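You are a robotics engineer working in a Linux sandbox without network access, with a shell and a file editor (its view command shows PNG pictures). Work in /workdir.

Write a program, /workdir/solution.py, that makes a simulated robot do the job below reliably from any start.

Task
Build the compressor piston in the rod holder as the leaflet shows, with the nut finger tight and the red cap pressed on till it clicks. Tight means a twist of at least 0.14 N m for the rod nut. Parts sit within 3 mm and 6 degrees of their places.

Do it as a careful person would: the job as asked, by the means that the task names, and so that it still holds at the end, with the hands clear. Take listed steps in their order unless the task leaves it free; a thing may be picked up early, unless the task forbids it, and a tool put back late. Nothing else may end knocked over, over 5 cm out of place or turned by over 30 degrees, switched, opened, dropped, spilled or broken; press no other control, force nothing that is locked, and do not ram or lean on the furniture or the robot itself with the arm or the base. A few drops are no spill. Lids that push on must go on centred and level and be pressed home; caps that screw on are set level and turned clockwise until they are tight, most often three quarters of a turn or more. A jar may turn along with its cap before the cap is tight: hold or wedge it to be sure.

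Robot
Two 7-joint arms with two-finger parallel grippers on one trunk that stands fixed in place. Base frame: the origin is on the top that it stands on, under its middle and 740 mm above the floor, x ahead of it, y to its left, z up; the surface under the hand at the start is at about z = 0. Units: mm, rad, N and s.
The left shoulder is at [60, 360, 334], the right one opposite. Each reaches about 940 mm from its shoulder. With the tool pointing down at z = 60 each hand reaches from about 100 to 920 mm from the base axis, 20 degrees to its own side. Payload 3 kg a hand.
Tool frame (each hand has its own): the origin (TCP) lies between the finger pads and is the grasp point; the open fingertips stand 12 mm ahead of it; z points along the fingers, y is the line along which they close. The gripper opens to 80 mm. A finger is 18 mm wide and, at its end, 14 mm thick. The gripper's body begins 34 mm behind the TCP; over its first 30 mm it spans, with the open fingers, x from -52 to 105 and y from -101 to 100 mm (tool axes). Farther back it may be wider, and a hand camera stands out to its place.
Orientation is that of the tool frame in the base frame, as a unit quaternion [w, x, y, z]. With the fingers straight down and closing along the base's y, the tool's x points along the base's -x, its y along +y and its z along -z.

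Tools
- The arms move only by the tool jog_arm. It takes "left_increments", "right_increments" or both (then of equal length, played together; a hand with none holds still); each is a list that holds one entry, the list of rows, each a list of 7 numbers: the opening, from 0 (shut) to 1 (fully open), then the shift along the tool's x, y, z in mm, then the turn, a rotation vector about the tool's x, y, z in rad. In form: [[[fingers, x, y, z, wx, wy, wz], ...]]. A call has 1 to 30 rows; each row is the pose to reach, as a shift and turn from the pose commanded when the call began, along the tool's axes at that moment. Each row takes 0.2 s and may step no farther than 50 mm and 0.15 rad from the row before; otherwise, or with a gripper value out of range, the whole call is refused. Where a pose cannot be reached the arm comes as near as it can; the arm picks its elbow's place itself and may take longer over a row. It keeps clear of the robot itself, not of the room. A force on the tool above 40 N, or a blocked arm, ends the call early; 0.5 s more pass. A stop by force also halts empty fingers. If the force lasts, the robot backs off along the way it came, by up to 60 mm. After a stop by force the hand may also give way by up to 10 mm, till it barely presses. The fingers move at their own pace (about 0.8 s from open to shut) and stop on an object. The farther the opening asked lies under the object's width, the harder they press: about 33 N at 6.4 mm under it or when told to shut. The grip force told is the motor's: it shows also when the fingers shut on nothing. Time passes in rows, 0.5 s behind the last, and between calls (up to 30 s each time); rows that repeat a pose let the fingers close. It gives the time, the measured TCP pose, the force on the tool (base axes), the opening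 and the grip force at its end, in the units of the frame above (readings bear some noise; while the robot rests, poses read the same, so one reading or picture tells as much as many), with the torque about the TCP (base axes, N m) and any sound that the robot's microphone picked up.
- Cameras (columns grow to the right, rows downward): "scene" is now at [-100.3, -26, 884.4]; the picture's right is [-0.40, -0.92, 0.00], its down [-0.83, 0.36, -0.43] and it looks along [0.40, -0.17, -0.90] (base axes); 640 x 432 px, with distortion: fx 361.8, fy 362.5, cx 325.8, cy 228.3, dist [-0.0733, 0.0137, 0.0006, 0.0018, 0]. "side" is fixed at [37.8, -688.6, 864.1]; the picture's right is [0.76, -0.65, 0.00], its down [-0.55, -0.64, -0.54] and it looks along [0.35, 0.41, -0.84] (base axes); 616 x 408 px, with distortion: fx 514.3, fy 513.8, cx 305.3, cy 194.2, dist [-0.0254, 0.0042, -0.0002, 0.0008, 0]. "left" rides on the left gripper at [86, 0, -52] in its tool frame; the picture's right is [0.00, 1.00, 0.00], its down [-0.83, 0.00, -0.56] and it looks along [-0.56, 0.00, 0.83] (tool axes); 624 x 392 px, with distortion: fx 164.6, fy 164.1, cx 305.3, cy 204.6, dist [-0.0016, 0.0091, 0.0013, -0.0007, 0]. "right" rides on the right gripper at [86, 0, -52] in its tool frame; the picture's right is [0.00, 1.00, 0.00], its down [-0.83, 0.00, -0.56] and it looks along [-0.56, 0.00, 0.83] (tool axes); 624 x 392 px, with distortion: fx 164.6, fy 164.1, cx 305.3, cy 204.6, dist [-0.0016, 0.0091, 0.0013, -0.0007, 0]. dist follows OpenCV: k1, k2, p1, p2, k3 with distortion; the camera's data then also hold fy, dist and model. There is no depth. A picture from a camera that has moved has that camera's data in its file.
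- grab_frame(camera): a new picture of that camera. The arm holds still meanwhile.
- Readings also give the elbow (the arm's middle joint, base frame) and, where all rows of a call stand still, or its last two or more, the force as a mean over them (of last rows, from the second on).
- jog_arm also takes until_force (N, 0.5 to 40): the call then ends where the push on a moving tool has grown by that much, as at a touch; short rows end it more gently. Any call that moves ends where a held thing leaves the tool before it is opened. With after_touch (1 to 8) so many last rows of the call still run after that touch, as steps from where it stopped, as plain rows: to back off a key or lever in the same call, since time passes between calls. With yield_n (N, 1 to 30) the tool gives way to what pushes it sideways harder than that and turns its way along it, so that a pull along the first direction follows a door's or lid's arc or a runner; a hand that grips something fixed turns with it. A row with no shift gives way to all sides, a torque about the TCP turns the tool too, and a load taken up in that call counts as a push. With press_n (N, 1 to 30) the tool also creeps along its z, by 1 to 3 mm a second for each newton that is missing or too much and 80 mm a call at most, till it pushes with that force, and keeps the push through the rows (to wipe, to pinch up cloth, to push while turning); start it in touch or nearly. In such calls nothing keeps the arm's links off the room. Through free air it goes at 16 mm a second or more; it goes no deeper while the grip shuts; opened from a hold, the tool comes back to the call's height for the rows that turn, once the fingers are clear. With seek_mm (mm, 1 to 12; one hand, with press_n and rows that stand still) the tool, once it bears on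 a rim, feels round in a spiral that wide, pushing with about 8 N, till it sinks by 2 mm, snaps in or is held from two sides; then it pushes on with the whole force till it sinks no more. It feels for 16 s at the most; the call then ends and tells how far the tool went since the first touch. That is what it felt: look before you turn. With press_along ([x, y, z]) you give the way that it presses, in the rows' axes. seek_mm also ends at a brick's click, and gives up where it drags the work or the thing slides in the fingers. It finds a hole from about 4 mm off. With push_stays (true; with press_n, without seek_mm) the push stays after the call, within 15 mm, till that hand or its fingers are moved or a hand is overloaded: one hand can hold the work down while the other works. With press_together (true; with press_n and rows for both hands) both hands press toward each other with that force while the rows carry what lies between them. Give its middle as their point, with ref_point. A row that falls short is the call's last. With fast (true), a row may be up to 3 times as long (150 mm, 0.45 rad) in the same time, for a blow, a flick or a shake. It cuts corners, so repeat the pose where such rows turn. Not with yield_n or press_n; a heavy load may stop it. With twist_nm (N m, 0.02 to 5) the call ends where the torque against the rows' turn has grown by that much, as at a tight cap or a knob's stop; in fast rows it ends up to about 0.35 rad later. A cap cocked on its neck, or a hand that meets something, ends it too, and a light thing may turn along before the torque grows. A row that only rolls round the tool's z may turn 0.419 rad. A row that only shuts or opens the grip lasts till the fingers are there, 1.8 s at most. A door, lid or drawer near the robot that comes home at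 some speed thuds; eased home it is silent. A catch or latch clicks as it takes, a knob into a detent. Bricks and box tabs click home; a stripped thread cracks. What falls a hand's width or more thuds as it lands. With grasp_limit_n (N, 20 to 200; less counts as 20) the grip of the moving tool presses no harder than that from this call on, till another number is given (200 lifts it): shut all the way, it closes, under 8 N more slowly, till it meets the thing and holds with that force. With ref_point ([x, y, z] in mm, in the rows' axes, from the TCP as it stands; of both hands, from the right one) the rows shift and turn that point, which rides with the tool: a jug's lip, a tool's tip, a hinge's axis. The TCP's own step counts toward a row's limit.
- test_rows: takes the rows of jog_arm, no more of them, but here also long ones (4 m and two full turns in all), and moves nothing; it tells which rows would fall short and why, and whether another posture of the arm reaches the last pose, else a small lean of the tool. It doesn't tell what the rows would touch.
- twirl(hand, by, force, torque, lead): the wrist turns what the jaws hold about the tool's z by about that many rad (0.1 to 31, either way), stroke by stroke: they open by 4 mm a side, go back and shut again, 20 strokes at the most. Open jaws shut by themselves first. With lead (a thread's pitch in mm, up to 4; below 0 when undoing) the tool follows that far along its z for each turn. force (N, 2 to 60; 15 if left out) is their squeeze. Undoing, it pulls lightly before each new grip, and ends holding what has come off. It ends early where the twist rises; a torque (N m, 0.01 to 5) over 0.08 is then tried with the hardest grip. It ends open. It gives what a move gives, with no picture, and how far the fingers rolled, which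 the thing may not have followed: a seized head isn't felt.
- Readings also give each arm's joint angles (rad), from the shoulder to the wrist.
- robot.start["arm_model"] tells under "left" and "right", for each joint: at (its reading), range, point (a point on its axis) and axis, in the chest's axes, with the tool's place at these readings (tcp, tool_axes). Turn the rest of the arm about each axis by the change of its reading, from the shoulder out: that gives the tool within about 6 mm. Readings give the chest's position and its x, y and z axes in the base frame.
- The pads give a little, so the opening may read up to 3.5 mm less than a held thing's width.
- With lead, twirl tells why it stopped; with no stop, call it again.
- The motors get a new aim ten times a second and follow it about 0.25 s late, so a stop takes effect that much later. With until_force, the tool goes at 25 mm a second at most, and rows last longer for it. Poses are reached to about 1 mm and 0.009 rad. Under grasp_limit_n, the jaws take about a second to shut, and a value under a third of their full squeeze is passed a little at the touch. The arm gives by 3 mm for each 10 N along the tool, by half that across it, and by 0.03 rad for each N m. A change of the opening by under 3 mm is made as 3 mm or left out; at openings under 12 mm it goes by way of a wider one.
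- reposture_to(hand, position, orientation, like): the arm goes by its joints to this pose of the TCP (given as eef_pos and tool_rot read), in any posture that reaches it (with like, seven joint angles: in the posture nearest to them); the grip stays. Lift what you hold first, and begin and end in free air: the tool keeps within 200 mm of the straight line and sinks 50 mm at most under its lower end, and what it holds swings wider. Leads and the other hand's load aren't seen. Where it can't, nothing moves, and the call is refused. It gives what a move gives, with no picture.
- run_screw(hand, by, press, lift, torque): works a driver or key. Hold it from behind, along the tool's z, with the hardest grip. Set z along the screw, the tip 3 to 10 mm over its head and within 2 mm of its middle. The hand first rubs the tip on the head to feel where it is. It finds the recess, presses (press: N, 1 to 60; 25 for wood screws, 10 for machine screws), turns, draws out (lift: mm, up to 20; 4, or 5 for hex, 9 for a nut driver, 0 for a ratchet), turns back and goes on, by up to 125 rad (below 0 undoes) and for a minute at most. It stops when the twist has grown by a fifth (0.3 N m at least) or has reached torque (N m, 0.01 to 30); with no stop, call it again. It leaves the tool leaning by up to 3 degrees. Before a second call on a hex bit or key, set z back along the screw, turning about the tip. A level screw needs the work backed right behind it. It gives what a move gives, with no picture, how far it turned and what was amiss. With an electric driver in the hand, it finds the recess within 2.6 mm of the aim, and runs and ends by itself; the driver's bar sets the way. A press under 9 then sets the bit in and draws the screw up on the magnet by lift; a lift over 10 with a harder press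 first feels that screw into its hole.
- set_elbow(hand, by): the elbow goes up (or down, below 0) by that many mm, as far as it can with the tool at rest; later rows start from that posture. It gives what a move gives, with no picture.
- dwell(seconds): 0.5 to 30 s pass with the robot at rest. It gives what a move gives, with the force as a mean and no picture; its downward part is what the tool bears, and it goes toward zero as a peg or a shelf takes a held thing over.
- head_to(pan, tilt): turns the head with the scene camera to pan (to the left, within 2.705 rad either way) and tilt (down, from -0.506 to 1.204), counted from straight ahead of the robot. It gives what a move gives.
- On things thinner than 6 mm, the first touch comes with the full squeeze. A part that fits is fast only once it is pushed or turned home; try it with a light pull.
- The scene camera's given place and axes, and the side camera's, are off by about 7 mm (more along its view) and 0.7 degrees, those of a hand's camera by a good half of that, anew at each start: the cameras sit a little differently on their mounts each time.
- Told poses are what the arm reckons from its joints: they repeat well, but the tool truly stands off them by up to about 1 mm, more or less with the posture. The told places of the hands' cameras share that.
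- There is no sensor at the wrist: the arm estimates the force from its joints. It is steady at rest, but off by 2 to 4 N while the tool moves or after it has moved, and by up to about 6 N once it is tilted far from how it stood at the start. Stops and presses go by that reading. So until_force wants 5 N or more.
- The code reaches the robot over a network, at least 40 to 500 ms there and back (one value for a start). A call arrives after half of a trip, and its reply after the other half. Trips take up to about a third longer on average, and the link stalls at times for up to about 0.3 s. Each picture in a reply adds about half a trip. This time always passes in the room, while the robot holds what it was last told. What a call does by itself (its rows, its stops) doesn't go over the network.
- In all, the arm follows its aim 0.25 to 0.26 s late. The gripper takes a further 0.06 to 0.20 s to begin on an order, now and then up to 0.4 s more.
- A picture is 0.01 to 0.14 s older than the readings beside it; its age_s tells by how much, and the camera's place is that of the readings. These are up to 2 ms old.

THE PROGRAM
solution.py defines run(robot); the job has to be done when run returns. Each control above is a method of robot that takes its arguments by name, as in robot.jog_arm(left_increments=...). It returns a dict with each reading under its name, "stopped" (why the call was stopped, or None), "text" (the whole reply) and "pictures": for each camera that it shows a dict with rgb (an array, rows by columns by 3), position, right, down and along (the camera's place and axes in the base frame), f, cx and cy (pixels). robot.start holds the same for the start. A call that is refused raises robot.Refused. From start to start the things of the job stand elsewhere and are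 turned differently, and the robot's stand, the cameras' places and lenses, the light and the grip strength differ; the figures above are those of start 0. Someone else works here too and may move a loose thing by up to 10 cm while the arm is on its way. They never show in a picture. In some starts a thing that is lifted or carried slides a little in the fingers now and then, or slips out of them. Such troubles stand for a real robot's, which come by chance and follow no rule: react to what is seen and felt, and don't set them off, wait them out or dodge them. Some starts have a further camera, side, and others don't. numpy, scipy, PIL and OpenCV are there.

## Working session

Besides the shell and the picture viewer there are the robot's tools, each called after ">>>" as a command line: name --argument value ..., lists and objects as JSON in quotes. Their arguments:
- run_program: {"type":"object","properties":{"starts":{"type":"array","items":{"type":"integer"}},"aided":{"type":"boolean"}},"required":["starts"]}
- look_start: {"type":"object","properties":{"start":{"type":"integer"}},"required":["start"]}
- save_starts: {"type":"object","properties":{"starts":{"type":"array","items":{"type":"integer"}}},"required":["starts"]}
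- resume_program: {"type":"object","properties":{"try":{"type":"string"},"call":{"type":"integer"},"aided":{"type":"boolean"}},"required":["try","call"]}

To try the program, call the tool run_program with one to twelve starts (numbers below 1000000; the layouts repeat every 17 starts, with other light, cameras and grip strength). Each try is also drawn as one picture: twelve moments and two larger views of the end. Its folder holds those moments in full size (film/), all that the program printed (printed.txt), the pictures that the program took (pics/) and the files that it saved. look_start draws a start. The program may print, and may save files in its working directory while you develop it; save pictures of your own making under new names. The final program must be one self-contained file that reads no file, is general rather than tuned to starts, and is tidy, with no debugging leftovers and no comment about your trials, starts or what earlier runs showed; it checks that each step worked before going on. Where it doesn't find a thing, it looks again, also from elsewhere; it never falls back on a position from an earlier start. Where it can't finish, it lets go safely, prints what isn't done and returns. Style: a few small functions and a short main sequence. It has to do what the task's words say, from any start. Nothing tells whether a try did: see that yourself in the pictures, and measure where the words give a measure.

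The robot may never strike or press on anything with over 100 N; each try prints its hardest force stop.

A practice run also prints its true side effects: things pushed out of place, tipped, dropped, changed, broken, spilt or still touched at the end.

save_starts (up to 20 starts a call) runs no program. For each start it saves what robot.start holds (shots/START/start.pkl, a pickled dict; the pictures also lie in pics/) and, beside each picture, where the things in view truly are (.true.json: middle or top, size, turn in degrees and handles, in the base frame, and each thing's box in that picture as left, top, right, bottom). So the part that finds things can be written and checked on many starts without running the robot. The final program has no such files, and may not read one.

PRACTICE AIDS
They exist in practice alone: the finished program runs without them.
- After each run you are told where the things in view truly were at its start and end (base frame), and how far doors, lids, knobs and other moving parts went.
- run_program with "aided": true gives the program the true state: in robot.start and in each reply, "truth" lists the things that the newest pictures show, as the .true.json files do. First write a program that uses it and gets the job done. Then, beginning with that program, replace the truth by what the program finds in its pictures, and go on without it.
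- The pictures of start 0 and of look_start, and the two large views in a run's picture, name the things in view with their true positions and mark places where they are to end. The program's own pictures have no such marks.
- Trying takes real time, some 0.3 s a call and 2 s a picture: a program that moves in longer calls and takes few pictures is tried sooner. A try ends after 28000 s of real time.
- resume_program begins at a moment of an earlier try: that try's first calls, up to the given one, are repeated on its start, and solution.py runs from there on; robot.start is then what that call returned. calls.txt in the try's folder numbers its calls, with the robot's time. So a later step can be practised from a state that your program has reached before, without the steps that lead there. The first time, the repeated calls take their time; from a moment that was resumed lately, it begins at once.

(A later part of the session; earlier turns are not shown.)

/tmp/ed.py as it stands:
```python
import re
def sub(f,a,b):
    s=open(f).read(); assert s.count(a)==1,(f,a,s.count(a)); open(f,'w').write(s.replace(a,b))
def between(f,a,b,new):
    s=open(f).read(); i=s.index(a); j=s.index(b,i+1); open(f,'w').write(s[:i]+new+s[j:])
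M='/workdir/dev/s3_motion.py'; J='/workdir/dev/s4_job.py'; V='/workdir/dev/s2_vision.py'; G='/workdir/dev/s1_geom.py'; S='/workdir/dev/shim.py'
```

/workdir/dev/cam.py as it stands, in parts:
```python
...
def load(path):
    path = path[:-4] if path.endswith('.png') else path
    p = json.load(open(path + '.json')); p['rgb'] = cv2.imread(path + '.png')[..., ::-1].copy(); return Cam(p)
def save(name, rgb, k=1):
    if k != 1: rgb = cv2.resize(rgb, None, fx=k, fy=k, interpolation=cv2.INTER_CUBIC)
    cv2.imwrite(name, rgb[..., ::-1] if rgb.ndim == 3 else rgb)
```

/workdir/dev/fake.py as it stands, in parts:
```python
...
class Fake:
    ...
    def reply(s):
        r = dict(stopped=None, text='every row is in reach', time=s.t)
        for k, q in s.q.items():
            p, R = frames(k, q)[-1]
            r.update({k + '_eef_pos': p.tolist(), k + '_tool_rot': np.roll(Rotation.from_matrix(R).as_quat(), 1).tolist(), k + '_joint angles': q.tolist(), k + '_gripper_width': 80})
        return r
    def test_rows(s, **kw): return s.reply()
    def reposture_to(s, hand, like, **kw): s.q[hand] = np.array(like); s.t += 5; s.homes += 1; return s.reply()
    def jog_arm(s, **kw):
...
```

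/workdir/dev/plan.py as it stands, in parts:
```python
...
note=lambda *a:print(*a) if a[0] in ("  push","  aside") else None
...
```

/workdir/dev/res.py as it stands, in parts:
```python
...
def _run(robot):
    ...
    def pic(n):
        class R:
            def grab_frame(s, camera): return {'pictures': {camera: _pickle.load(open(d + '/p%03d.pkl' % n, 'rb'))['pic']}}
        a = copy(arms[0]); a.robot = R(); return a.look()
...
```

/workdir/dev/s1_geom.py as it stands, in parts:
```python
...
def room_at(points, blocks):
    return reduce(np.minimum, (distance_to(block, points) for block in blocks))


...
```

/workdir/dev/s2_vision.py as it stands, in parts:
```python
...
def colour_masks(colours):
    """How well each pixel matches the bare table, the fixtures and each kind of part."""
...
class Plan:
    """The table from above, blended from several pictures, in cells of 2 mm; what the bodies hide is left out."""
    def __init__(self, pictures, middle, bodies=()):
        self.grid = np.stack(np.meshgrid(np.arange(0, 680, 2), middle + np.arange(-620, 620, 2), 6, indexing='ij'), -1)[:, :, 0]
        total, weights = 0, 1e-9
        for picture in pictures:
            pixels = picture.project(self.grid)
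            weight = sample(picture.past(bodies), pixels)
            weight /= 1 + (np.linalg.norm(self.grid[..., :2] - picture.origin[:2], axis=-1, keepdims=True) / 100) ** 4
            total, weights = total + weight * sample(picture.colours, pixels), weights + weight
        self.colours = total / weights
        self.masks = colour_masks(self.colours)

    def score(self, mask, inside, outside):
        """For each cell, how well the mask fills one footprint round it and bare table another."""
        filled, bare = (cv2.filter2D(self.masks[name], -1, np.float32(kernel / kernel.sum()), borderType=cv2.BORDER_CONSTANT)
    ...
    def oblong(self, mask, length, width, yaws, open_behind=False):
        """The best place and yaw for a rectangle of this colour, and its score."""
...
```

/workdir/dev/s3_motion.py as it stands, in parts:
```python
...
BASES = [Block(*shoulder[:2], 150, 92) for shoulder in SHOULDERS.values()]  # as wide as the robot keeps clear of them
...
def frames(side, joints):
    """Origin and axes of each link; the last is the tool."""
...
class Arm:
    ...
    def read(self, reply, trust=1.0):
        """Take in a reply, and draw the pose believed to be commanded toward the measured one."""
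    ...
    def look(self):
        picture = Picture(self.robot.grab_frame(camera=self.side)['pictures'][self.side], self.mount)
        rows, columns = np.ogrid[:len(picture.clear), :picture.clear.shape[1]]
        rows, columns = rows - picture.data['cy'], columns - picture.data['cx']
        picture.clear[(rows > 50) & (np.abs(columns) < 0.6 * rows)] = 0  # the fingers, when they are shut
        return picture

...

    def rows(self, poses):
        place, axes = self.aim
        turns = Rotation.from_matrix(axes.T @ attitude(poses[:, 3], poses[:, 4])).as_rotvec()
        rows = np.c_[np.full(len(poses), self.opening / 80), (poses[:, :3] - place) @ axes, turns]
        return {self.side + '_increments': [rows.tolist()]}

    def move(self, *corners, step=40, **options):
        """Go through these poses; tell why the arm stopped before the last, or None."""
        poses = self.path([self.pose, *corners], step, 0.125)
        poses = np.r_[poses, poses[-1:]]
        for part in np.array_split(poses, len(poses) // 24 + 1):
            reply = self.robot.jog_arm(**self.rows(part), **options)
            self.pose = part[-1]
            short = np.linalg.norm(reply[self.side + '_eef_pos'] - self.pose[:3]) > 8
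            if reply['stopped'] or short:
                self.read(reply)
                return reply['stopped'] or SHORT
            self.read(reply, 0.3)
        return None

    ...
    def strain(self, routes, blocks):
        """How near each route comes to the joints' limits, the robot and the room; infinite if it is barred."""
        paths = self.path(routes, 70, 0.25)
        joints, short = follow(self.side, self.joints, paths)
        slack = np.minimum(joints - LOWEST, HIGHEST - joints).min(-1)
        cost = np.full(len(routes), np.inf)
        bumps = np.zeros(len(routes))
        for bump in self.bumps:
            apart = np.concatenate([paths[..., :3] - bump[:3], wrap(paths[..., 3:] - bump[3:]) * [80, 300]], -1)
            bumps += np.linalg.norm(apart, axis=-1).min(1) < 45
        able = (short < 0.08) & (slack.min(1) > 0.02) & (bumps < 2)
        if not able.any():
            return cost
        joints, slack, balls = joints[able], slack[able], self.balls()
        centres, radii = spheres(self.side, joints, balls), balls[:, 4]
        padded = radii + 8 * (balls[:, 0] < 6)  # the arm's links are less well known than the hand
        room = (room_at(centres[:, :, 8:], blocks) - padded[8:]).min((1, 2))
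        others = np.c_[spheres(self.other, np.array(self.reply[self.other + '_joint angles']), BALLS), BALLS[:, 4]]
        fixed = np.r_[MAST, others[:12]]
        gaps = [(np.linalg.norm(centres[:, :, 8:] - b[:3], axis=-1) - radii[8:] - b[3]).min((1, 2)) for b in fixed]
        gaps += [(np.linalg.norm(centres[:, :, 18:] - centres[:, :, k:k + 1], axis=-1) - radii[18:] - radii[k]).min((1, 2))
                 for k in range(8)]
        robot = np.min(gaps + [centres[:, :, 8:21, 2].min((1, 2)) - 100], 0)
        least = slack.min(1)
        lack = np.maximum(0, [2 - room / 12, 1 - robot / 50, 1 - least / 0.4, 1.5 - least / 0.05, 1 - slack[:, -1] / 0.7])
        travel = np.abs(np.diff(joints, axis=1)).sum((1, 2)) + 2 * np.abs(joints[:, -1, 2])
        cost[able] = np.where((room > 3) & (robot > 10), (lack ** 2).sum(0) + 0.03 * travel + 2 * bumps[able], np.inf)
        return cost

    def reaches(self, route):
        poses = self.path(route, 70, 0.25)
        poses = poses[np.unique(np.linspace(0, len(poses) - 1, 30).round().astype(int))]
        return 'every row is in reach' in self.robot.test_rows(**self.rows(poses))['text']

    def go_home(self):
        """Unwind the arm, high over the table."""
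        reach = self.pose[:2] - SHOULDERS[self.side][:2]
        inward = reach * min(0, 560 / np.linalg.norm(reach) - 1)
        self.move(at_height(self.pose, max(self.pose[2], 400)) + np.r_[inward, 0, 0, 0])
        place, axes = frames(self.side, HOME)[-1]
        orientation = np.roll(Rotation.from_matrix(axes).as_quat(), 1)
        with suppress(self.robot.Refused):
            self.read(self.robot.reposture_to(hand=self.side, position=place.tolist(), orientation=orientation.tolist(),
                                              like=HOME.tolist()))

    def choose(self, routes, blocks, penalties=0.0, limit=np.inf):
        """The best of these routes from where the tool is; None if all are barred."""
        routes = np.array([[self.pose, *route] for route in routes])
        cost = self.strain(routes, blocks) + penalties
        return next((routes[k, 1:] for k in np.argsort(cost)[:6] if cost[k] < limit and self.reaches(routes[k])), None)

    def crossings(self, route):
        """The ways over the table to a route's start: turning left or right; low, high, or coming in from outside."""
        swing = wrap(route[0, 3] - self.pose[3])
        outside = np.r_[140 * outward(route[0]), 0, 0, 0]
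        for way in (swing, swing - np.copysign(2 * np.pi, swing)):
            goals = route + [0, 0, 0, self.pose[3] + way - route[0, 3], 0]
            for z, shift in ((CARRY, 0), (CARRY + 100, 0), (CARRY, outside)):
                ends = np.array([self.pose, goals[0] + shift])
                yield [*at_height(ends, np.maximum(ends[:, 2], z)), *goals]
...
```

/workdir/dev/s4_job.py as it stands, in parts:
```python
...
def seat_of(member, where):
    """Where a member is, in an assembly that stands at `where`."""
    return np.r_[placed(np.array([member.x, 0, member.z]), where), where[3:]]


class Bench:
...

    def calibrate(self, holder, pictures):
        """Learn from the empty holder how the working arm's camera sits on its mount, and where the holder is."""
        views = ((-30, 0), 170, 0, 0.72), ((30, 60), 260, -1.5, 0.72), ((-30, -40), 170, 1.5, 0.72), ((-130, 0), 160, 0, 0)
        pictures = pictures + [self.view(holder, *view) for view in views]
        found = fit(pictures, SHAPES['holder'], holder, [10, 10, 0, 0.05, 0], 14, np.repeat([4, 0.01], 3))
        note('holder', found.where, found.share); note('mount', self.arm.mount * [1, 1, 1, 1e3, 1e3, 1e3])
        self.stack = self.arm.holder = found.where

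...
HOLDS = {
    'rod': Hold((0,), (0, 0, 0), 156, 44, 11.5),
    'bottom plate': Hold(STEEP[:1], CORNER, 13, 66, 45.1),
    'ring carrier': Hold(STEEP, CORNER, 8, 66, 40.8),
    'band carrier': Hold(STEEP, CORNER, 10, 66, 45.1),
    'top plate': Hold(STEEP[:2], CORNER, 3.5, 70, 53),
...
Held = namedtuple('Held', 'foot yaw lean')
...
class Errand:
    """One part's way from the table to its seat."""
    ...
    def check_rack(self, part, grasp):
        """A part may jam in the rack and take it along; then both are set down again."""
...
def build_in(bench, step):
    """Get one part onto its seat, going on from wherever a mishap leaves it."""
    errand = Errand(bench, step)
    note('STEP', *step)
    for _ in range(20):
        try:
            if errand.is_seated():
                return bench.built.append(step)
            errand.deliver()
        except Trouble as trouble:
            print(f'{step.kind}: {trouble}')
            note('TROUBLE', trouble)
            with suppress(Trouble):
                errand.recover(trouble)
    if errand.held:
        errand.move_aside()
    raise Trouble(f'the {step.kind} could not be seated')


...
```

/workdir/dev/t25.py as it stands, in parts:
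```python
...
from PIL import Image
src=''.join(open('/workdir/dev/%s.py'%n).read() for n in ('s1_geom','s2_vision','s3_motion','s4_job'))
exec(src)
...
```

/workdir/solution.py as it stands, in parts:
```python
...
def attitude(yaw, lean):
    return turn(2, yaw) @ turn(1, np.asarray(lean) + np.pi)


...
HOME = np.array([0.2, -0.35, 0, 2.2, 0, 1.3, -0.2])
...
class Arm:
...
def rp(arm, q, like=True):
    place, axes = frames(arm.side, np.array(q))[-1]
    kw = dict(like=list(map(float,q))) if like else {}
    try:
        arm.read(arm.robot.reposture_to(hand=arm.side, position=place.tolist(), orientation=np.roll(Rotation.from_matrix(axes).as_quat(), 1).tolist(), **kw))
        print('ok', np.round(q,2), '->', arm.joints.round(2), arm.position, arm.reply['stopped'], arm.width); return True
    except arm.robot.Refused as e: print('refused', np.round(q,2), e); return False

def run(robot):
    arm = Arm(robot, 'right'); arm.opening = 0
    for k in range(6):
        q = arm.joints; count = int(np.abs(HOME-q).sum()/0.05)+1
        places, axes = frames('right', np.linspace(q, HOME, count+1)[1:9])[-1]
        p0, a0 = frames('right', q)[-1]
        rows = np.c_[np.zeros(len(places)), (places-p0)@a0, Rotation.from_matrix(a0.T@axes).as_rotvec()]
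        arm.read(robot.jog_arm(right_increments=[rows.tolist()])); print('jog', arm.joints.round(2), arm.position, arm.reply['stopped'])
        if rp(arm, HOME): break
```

```bash
cd /workdir; grep -l REFUSED runs/*/log.txt | wc -l; grep -H -B1 "REFUSED" runs/*/log.txt | grep -v start218 | grep -o "runs/[^/]*\|q \[[^]]*\]\|REFUSED.*" | head -60; python - <<'E'
import glob,re,numpy as np
Q=[];n=0
for f in glob.glob('/workdir/runs/04[0-9]*/log.txt')+glob.glob('/workdir/runs/059*/log.txt'):
    q=np.array([eval(x) for x in re.findall(r' q (\[[^]]*\])',open(f).read())])
    if len(q)<100: continue
    n+=1; Q.append((np.abs(q[:,4]).max(), q[:,5].min(), (np.abs(q[:,4])>2).sum()))
Q=np.array(Q); print(n); print(np.sort(Q[:,0]).round(1)); print(np.sort(Q[:,1]).round(1))
E
```

```text
6
runs/007_start0
q [0.52, -0.6, 0.02, 2.71, 0.01, 1.03, 0.53]
runs/007_start0
REFUSED reposture_to left {'like': [1.22, 0.2, -0.26, 2.33, 2.04, 0.59, -2.44]} it found no way there; nothing moved
runs/011_start0
q [1.76, 0.6, -1.24, 1.97, 0.66, 1.06, 1.8]
runs/011_start0
REFUSED reposture_to right {'like': [-0.28, -0.67, 0.91, 2.74, 0.64, 0.96, 1.67]} it found no way there; nothing moved
runs/012_start0
REFUSED reposture_to right {'like': [1.55, 0.84, -0.71, 1.18, 0.3, 1.98, -0.34]} it found no way there; nothing moved
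runs/013_start0
q [0.0, 0.1, 0.28, 3.04, -1.08, 0.02, 1.62]
runs/013_start0
REFUSED reposture_to right {'like': [-1.39, 1.21, 1.96, 2.71, -1.07, 1.39, 1.35]} it found no way there; nothing moved
runs/015_start0
q [2.34, 1.14, -2.06, 2.33, 0.93, 1.59, -0.11]
runs/015_start0
REFUSED reposture_to left {'like': [2.17, 0.53, -1.06, 1.91, 0.54, 1.02, 1.67]} it found no way there; nothing moved
43
[1.3 1.3 1.3 1.4 1.4 1.4 1.4 1.4 1.4 1.4 1.4 1.5 1.6 1.6 1.8 1.8 1.8 1.8
 1.8 1.8 1.8 1.9 1.9 1.9 1.9 1.9 1.9 2.  2.  2.1 2.1 2.1 2.1 2.1 2.2 2.2
 2.3 2.4 2.4 2.7 2.7 2.7 2.8]
[-0.6 -0.6 -0.3 -0.3 -0.2 -0.2 -0.1 -0.1 -0.1 -0.  -0.  -0.   0.   0.
  0.   0.   0.1  0.1  0.1  0.1  0.1  0.1  0.1  0.1  0.1  0.2  0.2  0.2
  0.2  0.2  0.2  0.2  0.2  0.2  0.2  0.2  0.2  0.2  0.2  0.2  0.2  0.3
  0.3]
```

```bash
cd /workdir; grep -h "reposture_to . .*\(place\|move_aside\|stow\)/" runs/0[3-5]*/log.txt | grep -o "^[0-9]* reposture_to . [a-z_/]*\| w [0-9.]*" | paste - - | awk '{print $4, $6}' | sort | uniq -c | sort -k3 -n | head -60; grep -h -B1 "reposture_to" runs/04*/log.txt | grep jog_arm | grep -o "q \[[^]]*\]" | awk -F, '$5>1.5||$5<-1.5' | head -30
```

```text
      1 build_in/deliver/place/approach/go_home 4.8
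      1 build_in/build_in/deliver/place/approach/go_home 4.9
      3 build_in/deliver/place/approach/go_home 5.0
      1 build_in/deliver/place/approach/go_home 5.3
      7 build_in/build_in/deliver/stow/approach/go_home 11.0
      1 build_in/deliver/stow/approach/go_home 11.3
      1 build_in/deliver/move_aside/approach/go_home 52.7
      1 build_in/build_in/deliver/move_aside/approach/go_home 52.8
      1 build_in/build_in/move_aside/approach/go_home 52.9
      1 build_in/deliver/move_aside/approach/go_home 52.9
      9 build_in/build_in/deliver/move_aside/approach/go_home 52.9
      9 build_in/build_in/recover/move_aside/approach/go_home 52.9
      1 build_in/build_in/deliver/move_aside/approach/go_home 53.0
      1 build_in/build_in/deliver/place/approach/go_home 54.8
      1 build_in/deliver/place/approach/go_home 55.0
q [-1.0, -0.78, 0.74, 2.54, -2.84, -0.57, 0.33]
```

```bash
cd /workdir; grep -h -B2 -A1 "reposture_to" runs/04*/log.txt | grep -A2 -B1 "2.54, -2.84" | cut -c1-220; python - <<'E'
s=open('solution.py').read()
s=s[:s.index('def run(robot):')]+'''
def rq(arm, place, yaw, lean, like=None):
    kw = dict(like=list(map(float,like))) if like is not None else {}
    try:
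        arm.read(arm.robot.reposture_to(hand=arm.side, position=list(map(float,place)), orientation=np.roll(Rotation.from_matrix(attitude(yaw,lean)).as_quat(), 1).tolist(), **kw))
        print('ok', place, yaw, lean, like, '->', arm.joints.round(2), arm.position, arm.reply['stopped'], arm.width); return True
    except arm.robot.Refused as e: print('refused', place, yaw, lean, like, e); return False
def run(robot):
    arm = Arm(robot, 'right'); arm.opening = 0; p = arm.pose.copy()
    rq(arm, p[:3], p[3], p[4], arm.joints)
    rq(arm, p[:3]+[0,0,-30], p[3], p[4], arm.joints)
    rq(arm, p[:3], p[3], p[4])
    for yaw, lean in ((p[3], p[4]), (p[3], 0.5), (p[3], 0), (-1.5, 0.85), (0, 0.85), (0,0)):
        rq(arm, [498,-271,425], yaw, lean, HOME)
    rp(arm, HOME, False)
'''
open('solution.py','w').write(s)
E
```

```text
209 jog_arm r build_in/build_in/recover/let_go/leave/rise/go t 420.4 p [387.9, -433.8, 254.2] w 71.6 F [-5.2, 1.8, -1.6] q [-1.17, -0.83, 0.9, 2.76, -2.35, -0.39, -0.13]   
210 jog_arm r build_in/build_in/deliver/_dropping_pick/pick/claim/search/overview/view/approach/go_home t 421.9 p [388.8, -434.1, 345.5] w 0.0 F [-3.6, 0.9, -0.8] q [-1.0, -0.78, 0.74, 2.54, -2.84, -0.57, 0.33]  right ha
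211 reposture_to r build_in/build_in/deliver/_dropping_pick/pick/claim/search/overview/view/approach/go_home t 426.7 p [498.4, -271.3, 424.7] w 0.0 F [-2.2, -1.1, 0.1] q [0.18, -0.35, 0.02, 2.2, 0.0, 1.3, -0.21] {'like':
213 jog_arm r build_in/build_in/deliver/_dropping_pick/pick/claim/search/overview/view/approach/go t 430.1 p [443.2, -41.1, 352.9] w 0.0 F [-0.2, -0.9, 0.5] q [0.33, 0.01, 0.29, 1.97, 0.2, 1.45, 0.56]   
```

>>> resume_program --try "059_start218" --call 524 --aided true

```text
start 218: the program ran to its end; ended at 1202 s after 10 calls; force stops 0; side effects: cp cap is still touched; picture: runs/062_start218/film.png
truly, at the start (base frame, mm): piston rod middle [488.0, 76.0, 103.0], turned -94.0 degrees; bottom plate middle [231.0, -169.0, 10.0], turned -68.0 degrees; rider band middle [222.0, -479.0, 6.0], turned -120.0 degrees; ring carrier middle [243.0, -68.0, 7.0], turned -101.0 degrees; scraper ring middle [397.0, -393.0, 4.0], turned -106.0 degrees; ring carrier middle [136.0, -66.0, 7.0], turned -80.0 degrees; sealing ring middle [192.0, -260.0, 4.0], turned -71.0 degrees; ring carrier middle [212.0, 50.0, 7.0], turned -59.0 degrees; sealing ring middle [300.0, -370.0, 4.0], turned -69.0 degrees; band carrier middle [338.0, 9.0, 9.0], turned -60.0 degrees; rider band middle [396.0, -490.0, 6.0], turned -99.0 degrees; dowel pin middle [485.0, 26.0, 21.0], turned -94.0 degrees; dowel pin middle [483.0, -4.0, 21.0], turned -94.0 degrees; top plate middle [306.0, 146.0, 5.0], turned -109.0 degrees; rod washer middle [481.0, -36.0, 20.0], turned -94.0 degrees; rod nut middle [294.0, -225.0, 6.0], turned -84.0 degrees
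truly, at the end (base frame, mm): piston rod middle [360.0, -180.0, 103.0], turned -92.0 degrees; bottom plate middle [360.0, -180.0, 90.0], turned -117.0 degrees; rider band middle [360.0, -180.0, 151.0], turned -49.0 degrees; ring carrier middle [360.0, -180.0, 107.0], turned -120.0 degrees; scraper ring middle [361.0, -180.0, 109.0], turned -5.0 degrees; ring carrier middle [360.0, -180.0, 120.0], turned -84.0 degrees; sealing ring middle [360.0, -180.0, 136.0], turned -90.0 degrees; ring carrier middle [360.0, -180.0, 133.0], turned -78.0 degrees; sealing ring middle [360.0, -180.0, 122.0], turned -58.0 degrees; band carrier middle [360.0, -180.0, 149.0], turned -94.0 degrees; rider band middle [360.0, -180.0, 94.0], turned 3.0 degrees; top plate middle [360.0, -180.0, 162.0], turned 88.0 degrees; rod washer middle [360.0, -180.0, 169.0], turned -113.0 degrees; rod nut middle [360.0, -180.0, 177.0], turned -112.0 degrees; thread cap middle [417.0, -293.0, 389.0], turned -102.0 degrees; leaflet middle [548.0, -380.0, 133.0], turned -91.0 degrees
ok [ 412.1 -296.1  399.5] -2.6153760958623415 0.8476353175514846 [ 1.011 -0.874 -0.555  2.553  2.464 -0.574  0.339] -> [ 1.01 -0.87 -0.55  2.55  2.46 -0.57  0.34] [ 412.2 -296.2  399.7] None 18.1
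ok [ 412.1 -296.1  369.5] -2.6153760958623415 0.8476353175514846 [ 1.009 -0.873 -0.553  2.553  2.463 -0.572  0.34 ] -> [ 0.97 -0.85 -0.56  2.62  2.44 -0.48  0.36] [ 412.8 -295.8  369.3] None 18.1
ok [ 412.1 -296.1  399.5] -2.6153760958623415 0.8476353175514846 None -> [ 1.   -0.87 -0.55  2.55  2.48 -0.57  0.32] [ 412.2 -296.   399.6] None 18.1
refused [498, -271, 425] -2.6153760958623415 0.8476353175514846 [ 0.2  -0.35  0.    2.2   0.    1.3  -0.2 ] it found no way there; nothing moved
refused [498, -271, 425] -2.6153760958623415 0.5 [ 0.2  -0.35  0.    2.2   0.    1.3  -0.2 ] it found no way there; nothing moved
refused [498, -271, 425] -2.6153760958623415 0 [ 0.2  -0.35  0.    2.2   0.    1.3  -0.2 ] it found no way there; nothing moved
refused [498, -271, 425] -1.5 0.85 [ 0.2  -0.35  0.    2.2   0.    1.3  -0.2 ] it found no way there; nothing moved
refused [498, -271, 425] 0 0.85 [ 0.2  -0.35  0.    2.2   0.    1.3  -0.2 ] it found no way there; nothing moved
refused [498, -271, 425] 0 0 [ 0.2  -0.35  0.    2.2   0.    1.3  -0.2 ] it found no way there; nothing moved
refused [ 0.2  -0.35  0.    2.2   0.    1.3  -0.2 ] it found no way there; nothing moved
```

```bash
cd /workdir; grep -B14 "\-414" runs/059_start226/log.txt | grep PIC; cat > dev/t26.py <<'E'
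import sys, pickle, re, numpy as np
from PIL import Image
exec(''.join(open('/workdir/dev/%s.py'%n).read() for n in ('s1_geom','s2_vision','s3_motion','s4_job')))
d='/workdir/runs/059_start226'; L=open(d+'/log.txt').read()
ns=[int(n) for n in re.findall(r'^(\d+) PIC .*overview',L[:L.index('-414.72')],re.M)][-3:]
def pic(n):
    class R:
        def grab_frame(s,camera): return {'pictures':{camera:pickle.load(open(d+'/p%03d.pkl'%n,'rb'))['pic']}}
    a=Arm.__new__(Arm); a.robot=R(); a.side='right'; a.mount=np.zeros(6); return a.look()
P=[pic(n) for n in ns]; plan=Plan(P,-180)
a=np.clip(128+plan.colours[...,0]*100,0,255); b=plan.masks['cream']*255
Image.fromarray(np.uint8(np.r_[a[::-1,::-1],b[::-1,::-1]])).resize((1240,1360//1)).resize((930,1020)).save('/workdir/v/pl.png')
print(plan.oblong('cream',164,63,np.arange(-np.pi,0,0.08)))
E
dev/py dev/t26.py
```

```text
250 PIC build_in/deliver/pick/claim/search/overview/view/look
(np.float32(0.7713409), array([514.        , -20.        ,   0.        ,  -1.70159265,
         0.        ]))
```

View /workdir/v/pl.png

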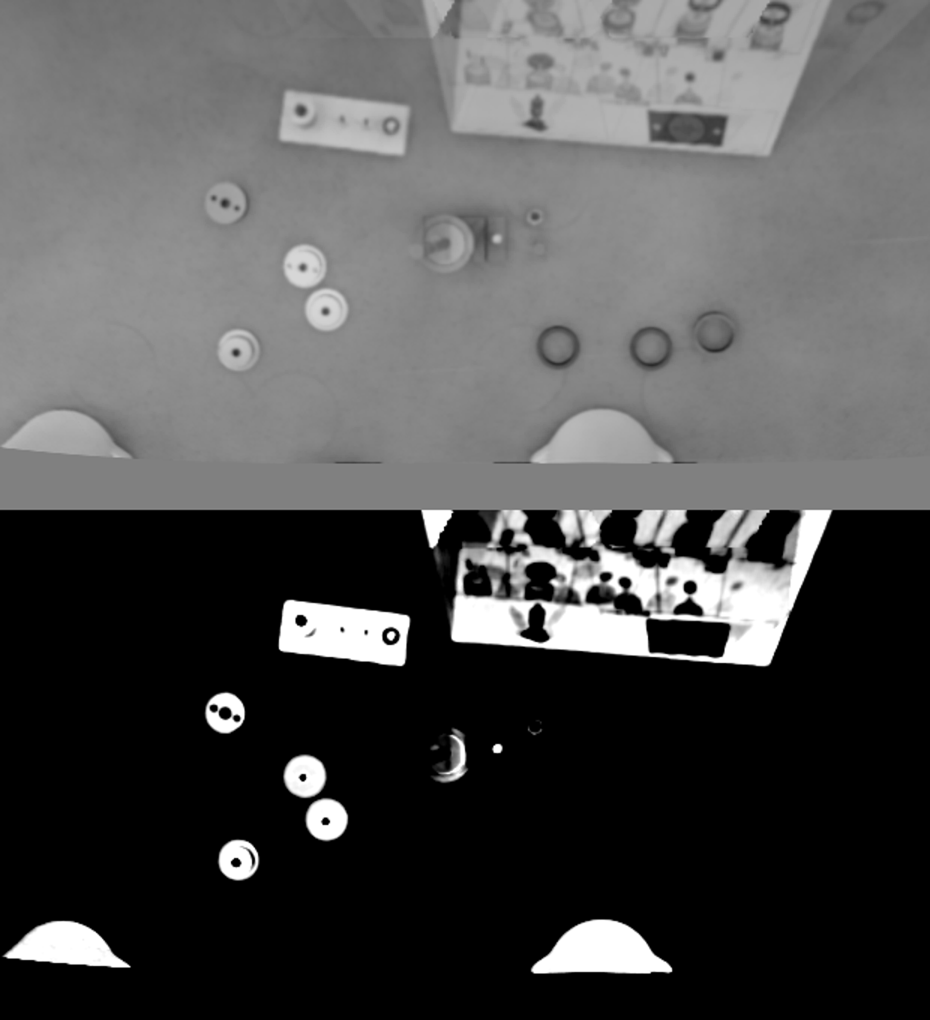

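```bash
cd /workdir; python - <<'E'
exec(open('/tmp/ed.py').read())
sub(V,"""        self.masks = colour_masks(self.colours)

    def score""","""        self.masks = colour_masks(self.colours)
        self.masks['cream'] *= room_at(self.grid, BASES) > 0

    def score""")
sub(M,"""    def rows(self, poses):
        place, axes = self.aim
        turns = Rotation.from_matrix(axes.T @ attitude(poses[:, 3], poses[:, 4])).as_rotvec()
        rows = np.c_[np.full(len(poses), self.opening / 80), (poses[:, :3] - place) @ axes, turns]
""","""    def rows(self, places, attitudes):
        place, axes = self.aim
        turns = Rotation.from_matrix(axes.T @ attitudes).as_rotvec()
        rows = np.c_[np.full(len(places), self.opening / 80), (places - place) @ axes, turns]
""")
sub(M,"self.robot.jog_arm(**self.rows(part), **options)","self.robot.jog_arm(**self.rows(part[:, :3], attitude(*part.T[3:])), **options)")
sub(M,"self.robot.test_rows(**self.rows(poses))","self.robot.test_rows(**self.rows(poses[:, :3], attitude(*poses.T[3:])))")
sub(M,"""        with suppress(self.robot.Refused):
            self.read(self.robot.reposture_to(hand=self.side, position=place.tolist(), orientation=orientation.tolist(),
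                                              like=HOME.tolist()))
""","""        try:
            self.read(self.robot.reposture_to(hand=self.side, position=place.tolist(), orientation=orientation.tolist(),
                                              like=HOME.tolist()))
        except self.robot.Refused:
            self.unwind()

    def unwind(self):
        \"\"\"Jog the tool along the way on which the joints turn straight to the home posture, keeping it high.\"\"\"
        for _ in range(10):
            count = int(np.abs(HOME - self.joints) @ [2, 2, 2, 2, 1, 1, 1] / 0.1) + 1
            places, attitudes = frames(self.side, np.linspace(self.joints, HOME, count + 1)[1:25])[-1]
            places[:, 2] = np.maximum(places[:, 2], min(self.position[2], 400))
            self.read(self.robot.jog_arm(**self.rows(places, attitudes)))
            note('  unwind', count, self.joints, self.position)
            if count < 25 or self.reply['stopped']:
                break
""")
sub(M,"""        lack = np.maximum(0, [2 - room / 12, 1 - robot / 50, 1 - least / 0.4, 1.5 - least / 0.05, 1 - slack[:, -1] / 0.7])
""","""        flipped = np.abs(joints[:, -1, 4]) / 0.4 - 5.3  # from a wrist that has turned over there are few ways on
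        lack = np.maximum(0, [2 - room / 12, 1 - robot / 50, 1 - least / 0.4, 1.5 - least / 0.05, 1 - slack[:, -1] / 0.7, flipped])
""")
sub(J,"""    except Trouble as trouble:
        print(f'Stopped""","""    except (Trouble, robot.Refused) as trouble:
        print(f'Stopped""")
E
grep -n "rows(" dev/*.py | grep -v "^dev/[xe][0-9]" | head; cat dev/fake.py | head -60; cat dev/plan.py
```

```text
dev/base.py:27:    def rows(s, p, R, grip, step=45, turn=0.14):
dev/base.py:35:            rows = s.rows(p, R, s.grip, step, turn)
dev/fake.py:15:    def test_rows(s, **kw): return s.reply()
dev/inject.py:18:        rows = arm.rows(poses[:k + 3])
dev/probe.py:19:                    t=robot.test_rows(**arm.rows(poses))['text']; m=re.search(r'\(row (\d+): ([^;]*); short by ([\d.]+)',t)
dev/s3_motion.py:109:    def rows(self, places, attitudes):
dev/s3_motion.py:120:            reply = self.robot.jog_arm(**self.rows(part[:, :3], attitude(*part.T[3:])), **options)
dev/s3_motion.py:194:        return 'every row is in reach' in self.robot.test_rows(**self.rows(poses[:, :3], attitude(*poses.T[3:])))['text']
dev/s3_motion.py:215:            self.read(self.robot.jog_arm(**self.rows(places, attitudes)))
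"""kinematic stand-in for the robot, for trying the planner offline"""
import pickle
exec(open('/workdir/dev/s1_geom.py').read()); exec(open('/workdir/dev/s3_motion.py').read())
class Fake:
    class Refused(Exception): pass
    def __init__(s, start):
        st = pickle.load(open(f'/workdir/shots/{start}/start.pkl', 'rb')); s.q = {k: np.array(st[k + '_joint angles']) for k in ('left', 'right')}
        s.t = 0; s.homes = 0; s.Refused = Fake.Refused; s.start = s.reply(); s.st = st
    def reply(s):
        r = dict(stopped=None, text='every row is in reach', time=s.t)
        for k, q in s.q.items():
            p, R = frames(k, q)[-1]
            r.update({k + '_eef_pos': p.tolist(), k + '_tool_rot': np.roll(Rotation.from_matrix(R).as_quat(), 1).tolist(), k + '_joint angles': q.tolist(), k + '_gripper_width': 80})
        return r
    def test_rows(s, **kw): return s.reply()
    def reposture_to(s, hand, like, **kw): s.q[hand] = np.array(like); s.t += 5; s.homes += 1; return s.reply()
    def jog_arm(s, **kw):
        k = 'left' if 'left_increments' in kw else 'right'; rows = np.array(kw[k + '_increments'][0]); p, R = frames(k, s.q[k])[-1]
        assert len(rows) <= 30
        d = np.diff(np.r_[np.zeros((1, 3)), rows[:, 1:4]], axis=0); assert np.linalg.norm(d, axis=1).max() < 50
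        P = p + rows[:, 1:4] @ R.T; Rs = R @ Rotation.from_rotvec(rows[:, 4:]).as_matrix()
        yaw = np.arctan2(-Rs[:, 0, 1], Rs[:, 1, 1]); lean = np.arctan2(-(Rs[:, :2, 2] * heading(yaw).T).sum(1), -Rs[:, 2, 2])
        q, short = follow(k, s.q[k], np.c_[P, yaw, lean][None]); s.q[k] = q[0, -1]; s.t += 0.2 * len(rows) + 0.8
        return s.reply()
"""planner offline: best cost for every pick of every layout"""
from fake import *
from truths import things
import sys
note=lambda *a:print(*a) if a[0] in ("  push","  aside") else None
exec(open('/workdir/dev/s2_vision.py').read()); exec(open('/workdir/dev/s4_job.py').read())
NAME={'rod washer':'washer','rod nut':'nut','thread cap':'cap','piston rod':'rod'}
def bench_of(s):
    T=things(s); A=s in (0,5,14); side='right' if A else 'left'; hy=-180 if A else 220
    r=Fake(s); arm=Arm(r,side); far=Arm(r,arm.other)
    b=Bench([arm,far],hy); b.work_with(arm); b.holder=b.stack=arm.holder=far.holder=np.array([360,hy,0,-np.pi/2,0.])
    leaf=next((t for t in T if t['name']=='leaflet'),None)
    yaw=np.radians(leaf['yaw']) if leaf else -np.pi/2; c=np.array(leaf['centre'][:2]) if leaf else np.array([580,hy-200 if A else -70.])
    behind=heading(yaw+np.pi/2); foot=c-behind*97
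    rod=next(t for t in T if t['name']=='piston rod'); b.rack=np.r_[rod['centre'][:2],0,np.radians(rod['yaw']),0]
    b.fixed=[WALL]+blocks_of(SHAPES['holder'],b.holder)+[Block(*(foot+behind*97),270,0,yaw,215,105,0.46)]+blocks_of(SHAPES['rack'],b.rack)
    b.loose=[Part(m.kind,seat_of(m,b.rack),m) for m in IN_RACK]
    for t in T:
        k=NAME.get(t['name'],t['name'])
        if k in SHAPES and k not in ('rod','dowel pin','washer'): b.loose.append(Part(k,np.r_[t['centre'][:2],0,0,0.]))
    return b
CAPS={9:(284,206),12:(294,220),5:(414,-282),7:(432,208),0:(346,-278)}
def try_layout(s):
    b=bench_of(s); out=[]; r=b.arm.robot
    if s in CAPS: b.loose.append(Part('cap',np.r_[CAPS[s],0,0,0.]))
    class Seen(Exception): pass
    costs=[]
    ch=Arm.choose
    def choose(self,routes,blocks,penalties=0.0,limit=np.inf):
        route=ch(self,routes,blocks,penalties,limit)
        if route is not None: costs.append(self.last[[np.allclose(r,route) for r in routes].index(True)])
        return route
    stn=Arm.strain
    def strain(self,*a): self.last=stn(self,*a); return self.last
    Arm.strain=strain; Arm.choose=choose; Arm.look=lambda self:None
    b.overview(); b.work_with(b.far)
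    for v in [((0,-150),430,0,0.35),((0,150),430,0,0.35),((-30, 0), 170, 0, 0.72), ((30, 60), 260, -1.5, 0.72), ((-30, -40), 170, 1.5, 0.72), ((-130, 0), 160, 0, 0)]: b.view(b.stack,*v)
    out.append('cal %.1f'%max(costs))
    for st in STEPS:
        e=Errand(b,st); costs.clear()
        if not any(p.kind==st.kind for p in b.loose): out.append('?'); b.built.append(st); continue
        part=b.claim(st.kind,False)
        try:
            def take(part):
                part=part._replace(where=part.where+[0,0,0,np.random.rand()*(st.kind=='nut'),0])
                yaw,lean=e.reach_for(part,YAWS)
                if st.kind=='nut': yaw,lean=e.reach_for(part,YAWS)
                hold=e.hold; e.held=Held(hold.point + attitude(0, lean).T @ [0, 0, -hold.height], part.where[3] - yaw, lean); e.offered=True; return lean
            lean=take(part)
            if e.hold.leans is MAKESHIFT:
                pl=b.free_places(); e.move_aside()
                out.append('(%s%.2f %.1f)'%('F' if b.arm is b.far else '',lean,max(costs))); costs.clear()
                take(Part(e.kind,np.r_[pl[0],0,0]))
            arm=b.arm
            e.aim=lambda:None; e.check_grip=lambda:None; e.lower=lambda yaw:None
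            e.place()
            if st.kind=='nut': r.twirl=lambda **k:r.reply(); e.tighten()
            e.is_seated(); out.append(('F' if arm is b.far else '')+'%.1f'%max(costs))
        except Trouble as t: out.append('X:'+'/'.join(f.name for f in __import__('traceback').extract_tb(t.__traceback__)[1:]))
        b.built.append(st)
    Arm.choose=ch; Arm.strain=stn
    print(s,' '.join(out),'homes',r.homes,flush=True)
if __name__=='__main__':
  for s in map(int,sys.argv[1:]): try_layout(s)
```

```bash
cd /workdir; sed -i 's/rows = arm.rows(poses\[:k + 3\])/rows = arm.rows(poses[:k + 3, :3], attitude(*poses[:k + 3].T[3:]))/' dev/inject.py; sed -i "s/+\[Block(\*(foot+behind\*97),270,0,yaw,215,105,0.46)\]+blocks_of(SHAPES\['rack'\],b.rack)/+[Block(*(foot+behind*97),270,0,yaw,215,105,0.46)]/" dev/plan.py; dev/mkres 059_start218 524; cat >> solution.py <<'E'
_i0 = Errand.__init__
def _i1(s, bench, step):
    _i0(s, bench, step); h = HOLDS['cap']; bench.arm.opening = 0
    s.held = Held(h.point + attitude(0, 0.85).T @ [0, 0, -h.height], 0, 0.85)
Errand.__init__ = _i1
E
```

```text
1473 solution.py
```

>>> resume_program --try "059_start218" --call 524 --aided true

```text
start 218: the program ran to its end; ended at 1254 s after 19 calls; force stops 0; side effects: none; picture: runs/063_start218/film.png
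truly, at the start (base frame, mm): piston rod middle [488.0, 76.0, 103.0], turned -94.0 degrees; bottom plate middle [231.0, -169.0, 10.0], turned -68.0 degrees; rider band middle [222.0, -479.0, 6.0], turned -120.0 degrees; ring carrier middle [243.0, -68.0, 7.0], turned -101.0 degrees; scraper ring middle [397.0, -393.0, 4.0], turned -106.0 degrees; ring carrier middle [136.0, -66.0, 7.0], turned -80.0 degrees; sealing ring middle [192.0, -260.0, 4.0], turned -71.0 degrees; ring carrier middle [212.0, 50.0, 7.0], turned -59.0 degrees; sealing ring middle [300.0, -370.0, 4.0], turned -69.0 degrees; band carrier middle [338.0, 9.0, 9.0], turned -60.0 degrees; rider band middle [396.0, -490.0, 6.0], turned -99.0 degrees; dowel pin middle [485.0, 26.0, 21.0], turned -94.0 degrees; dowel pin middle [483.0, -4.0, 21.0], turned -94.0 degrees; top plate middle [306.0, 146.0, 5.0], turned -109.0 degrees; rod washer middle [481.0, -36.0, 20.0], turned -94.0 degrees; rod nut middle [294.0, -225.0, 6.0], turned -84.0 degrees
truly, at the end (base frame, mm): piston rod middle [360.0, -180.0, 103.0], turned -91.0 degrees; bottom plate middle [360.0, -180.0, 90.0], turned -116.0 degrees; rider band middle [360.0, -180.0, 151.0], turned -49.0 degrees; ring carrier middle [360.0, -180.0, 107.0], turned -119.0 degrees; scraper ring middle [360.0, -180.0, 109.0], turned -5.0 degrees; ring carrier middle [360.0, -180.0, 120.0], turned -83.0 degrees; sealing ring middle [360.0, -180.0, 136.0], turned -89.0 degrees; ring carrier middle [360.0, -180.0, 133.0], turned -78.0 degrees; sealing ring middle [360.0, -180.0, 122.0], turned -57.0 degrees; band carrier middle [360.0, -180.0, 149.0], turned -93.0 degrees; rider band middle [360.0, -180.0, 94.0], turned 3.0 degrees; dowel pin middle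 [359.0, -196.0, 155.0], turned -53.0 degrees; top plate middle [360.0, -180.0, 162.0], turned 89.0 degrees; rod washer middle [360.0, -180.0, 169.0], turned -113.0 degrees; rod nut middle [360.0, -180.0, 177.0], turned -112.0 degrees; thread cap middle [360.0, -180.0, 193.0], turned 94.0 degrees
done
robot time 1253.7 calls 18 cpu 4
```

```bash
cd /workdir; grep -v "^  loose" runs/063*/log.txt | cut -c1-200 | head -50; dev/mkres 059_start1005 84; cat >> solution.py <<'E'
_b0 = build_in
def build_in(bench, step):
    if step.kind == 'rod':
        e = Errand(bench, step); arm = bench.arm; arm.opening = 0
        try: e.check_rack(Part('rod', seat_of(IN_RACK[0], bench.rack), IN_RACK[0]), arm.pose - [0, 0, 42, 0, 0])
        except Trouble as t: print(t)
        bench.built = []; _i = Errand.__init__
        def i(s, b, st): _i(s, b, st); s.claimed = False
        Errand.__init__ = i
    _b0(bench, step)
E
```

```text
fixtures [0.89, 0.75, 0.64] [360.0, -180.0, 0.0, -1.54, 0.0] [484.0, 24.0, 0.0, -1.62, 0.0] [464.0, -380.0, 0.0, -1.59, 0.0]
rack [487.44, 75.63, 0.0, -1.64, 0.0] 0.53 365.28 [480.42, -27.69, 0.0, 1.51, 0.0] 0.28 -38.85
STEP cap 0 186
1 jog_arm r build_in/deliver/place/approach/go_home t 1201.9 p [412.5, -295.9, 400.6] w 18.1 F [0.2, 0.7, 0.2] q [1.01, -0.87, -0.55, 2.55, 2.46, -0.58, 0.34]   
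REFUSED reposture_to right {'like': [0.2, -0.35, 0.0, 2.2, 0.0, 1.3, -0.2]} it found no way there; nothing moved
2 jog_arm r build_in/deliver/place/approach/go_home/unwind t 1207.8 p [526.6, -296.7, 534.8] w 18.1 F [-0.1, 2.0, 2.1] q [0.82, -0.74, -0.43, 2.44, 1.94, -0.11, 0.09]   
  unwind 94 [0.82, -0.74, -0.43, 2.44, 1.94, -0.11, 0.09] [526.6, -296.7, 534.8]
3 jog_arm r build_in/deliver/place/approach/go_home/unwind t 1213.4 p [550.2, -220.2, 601.1] w 17.8 F [1.5, 1.5, 3.0] q [0.83, -0.66, -0.44, 2.38, 1.1, 0.26, 0.09]   
  unwind 70 [0.83, -0.66, -0.44, 2.38, 1.1, 0.26, 0.09] [550.2, -220.2, 601.1]
4 jog_arm r build_in/deliver/place/approach/go_home/unwind t 1219.1 p [533.1, -176.6, 552.2] w 17.8 F [0.5, 1.4, 2.3] q [0.66, -0.55, -0.32, 2.31, 0.56, 0.68, 0.01]   
  unwind 56 [0.66, -0.55, -0.32, 2.31, 0.56, 0.68, 0.01] [533.1, -176.6, 552.2]
5 jog_arm r build_in/deliver/place/approach/go_home/unwind t 1224.7 p [513.3, -222.0, 463.5] w 17.8 F [-0.6, 2.0, 2.5] q [0.52, -0.43, -0.25, 2.24, 0.11, 1.09, -0.07]   
  unwind 36 [0.52, -0.43, -0.25, 2.24, 0.11, 1.09, -0.07] [513.3, -222.0, 463.5]
6 jog_arm r build_in/deliver/place/approach/go_home/unwind t 1229.4 p [499.0, -271.3, 424.1] w 17.8 F [-0.9, 0.3, 1.3] q [0.47, -0.36, -0.23, 2.2, -0.09, 1.31, -0.13]   
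  unwind 19 [0.47, -0.36, -0.23, 2.2, -0.09, 1.31, -0.13] [499.0, -271.3, 424.1]
8 jog_arm r build_in/deliver/place/approach/go t 1232.9 p [412.6, -127.3, 231.8] w 17.8 F [-2.0, -0.9, 1.7] q [0.72, 0.29, -0.08, 1.97, -0.09, 1.73, -0.13]   
9 PIC build_in/deliver/place/aim/look
  held [-1.32, -0.32, 0.58, 0.0, 0.0] 0.47
10 jog_arm r build_in/deliver/place/lower/go t 1235.7 p [363.7, -175.8, 218.8] w 17.8 F [-1.4, -0.9, 1.6] q [0.7, 0.12, -0.08, 2.24, -0.12, 1.61, -0.12]   
11 jog_arm r build_in/deliver/place/lower/feel_in/touch_down t 1240.0 p [363.9, -175.5, 203.3] w 17.8 F [-2.2, -1.0, -1.9] q [0.7, 0.15, -0.08, 2.25, -0.12, 1.58, -0.12] {'until_force': 8} heard: snap
  lower [0.0, 0.0, 0.0, 0.0, 0.0] [0.31, 0.68, 0.53] stopped in row 18 (right hand): the force on the tool changed by as much as was asked; the commanded pose now lies on the row's line, as far along 
12 jog_arm r build_in/deliver/place t 1241.9 p [364.4, -175.3, 203.2] w 17.8 F [-1.3, -1.1, 0.7] q [0.7, 0.16, -0.08, 2.25, -0.12, 1.58, -0.12] {'until_force': 18}  
13 jog_arm r build_in/deliver/place/let_go/grip t 1243.1 p [363.4, -175.4, 203.2] w 35.9 F [-0.7, -1.0, 0.0] q [0.7, 0.16, -0.08, 2.25, -0.11, 1.58, -0.12]   
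14 jog_arm r build_in/deliver/place/let_go/leave t 1244.5 p [363.9, -176.0, 254.8] w 35.9 F [-0.7, -0.4, 0.4] q [0.69, 0.07, -0.07, 2.21, -0.12, 1.71, -0.13]   
16 jog_arm r build_in/is_seated/approach/go t 1246.8 p [360.8, -179.6, 254.9] w 0.0 F [-1.2, 0.5, 1.7] q [0.68, -0.04, -0.08, 2.31, -0.12, 1.58, -0.13]   
17 jog_arm r build_in/is_seated/touch_down t 1252.3 p [362.0, -178.5, 214.8] w 0.0 F [-1.3, 0.1, 4.6] q [0.68, 0.03, -0.07, 2.34, -0.11, 1.48, -0.13] {'until_force': 25}  
  pat -0.16 stopped in row 21 (right hand): the force on the tool changed by as much as was asked; the commanded pose now lies on the row's line, as far along as the tool got snap
18 jog_arm r build_in/is_seated/leave t 1253.7 p [361.3, -178.8, 254.3] w 0.0 F [-0.6, -0.5, 0.3] q [0.67, -0.04, -0.07, 2.31, -0.11, 1.58, -0.13]   
1473 solution.py
```

>>> resume_program --try "055_start1005" --call 84 --aided true

```text
start 1005: the program ran to its end; ended at 191 s after 29 calls; force stops 0; side effects: none; picture: runs/064_start1005/film.png
truly, at the start (base frame, mm): piston rod middle [523.0, 451.0, 103.0], turned -66.0 degrees; bottom plate middle [380.0, 328.0, 10.0], turned -102.0 degrees; rider band middle [206.0, -77.0, 6.0], turned -112.0 degrees; ring carrier middle [241.0, 226.0, 7.0], turned -102.0 degrees; scraper ring middle [326.0, -24.0, 4.0], turned -79.0 degrees; ring carrier middle [176.0, 441.0, 7.0], turned -83.0 degrees; sealing ring middle [284.0, 139.0, 4.0], turned -86.0 degrees; ring carrier middle [222.0, 529.0, 7.0], turned -73.0 degrees; sealing ring middle [153.0, 35.0, 4.0], turned -103.0 degrees; band carrier middle [358.0, 406.0, 9.0], turned -82.0 degrees; rider band middle [354.0, -129.0, 6.0], turned -109.0 degrees; dowel pin middle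 [543.0, 405.0, 21.0], turned -66.0 degrees; dowel pin middle [555.0, 378.0, 21.0], turned -66.0 degrees; top plate middle [337.0, 564.0, 5.0], turned -111.0 degrees; rod washer middle [569.0, 348.0, 20.0], turned -66.0 degrees; rod nut middle [344.0, 64.0, 6.0], turned -81.0 degrees
truly, at the end (base frame, mm): piston rod middle [360.0, 220.0, 103.0], turned -90.0 degrees; bottom plate middle [380.0, 328.0, 10.0], turned -102.0 degrees; rider band middle [206.0, -77.0, 6.0], turned -112.0 degrees; ring carrier middle [241.0, 226.0, 7.0], turned -102.0 degrees; scraper ring middle [326.0, -24.0, 4.0], turned -79.0 degrees; ring carrier middle [176.0, 441.0, 7.0], turned -83.0 degrees; sealing ring middle [284.0, 139.0, 4.0], turned -86.0 degrees; ring carrier middle [222.0, 529.0, 7.0], turned -73.0 degrees; sealing ring middle [153.0, 35.0, 4.0], turned -103.0 degrees; band carrier middle [358.0, 406.0, 9.0], turned -82.0 degrees; rider band middle [354.0, -129.0, 6.0], turned -109.0 degrees; dowel pin middle [542.0, 406.0, 21.0], turned -66.0 degrees; dowel pin middle [554.0, 379.0, 21.0], turned -66.0 degrees; top plate middle [337.0, 564.0, 5.0], turned -111.0 degrees; rod washer middle [567.0, 350.0, 20.0], turned -65.0 degrees; rod nut middle [344.0, 64.0, 6.0], turned -81.0 degrees
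the rack came up with it
done
robot time 191.3 calls 29 cpu 6
```

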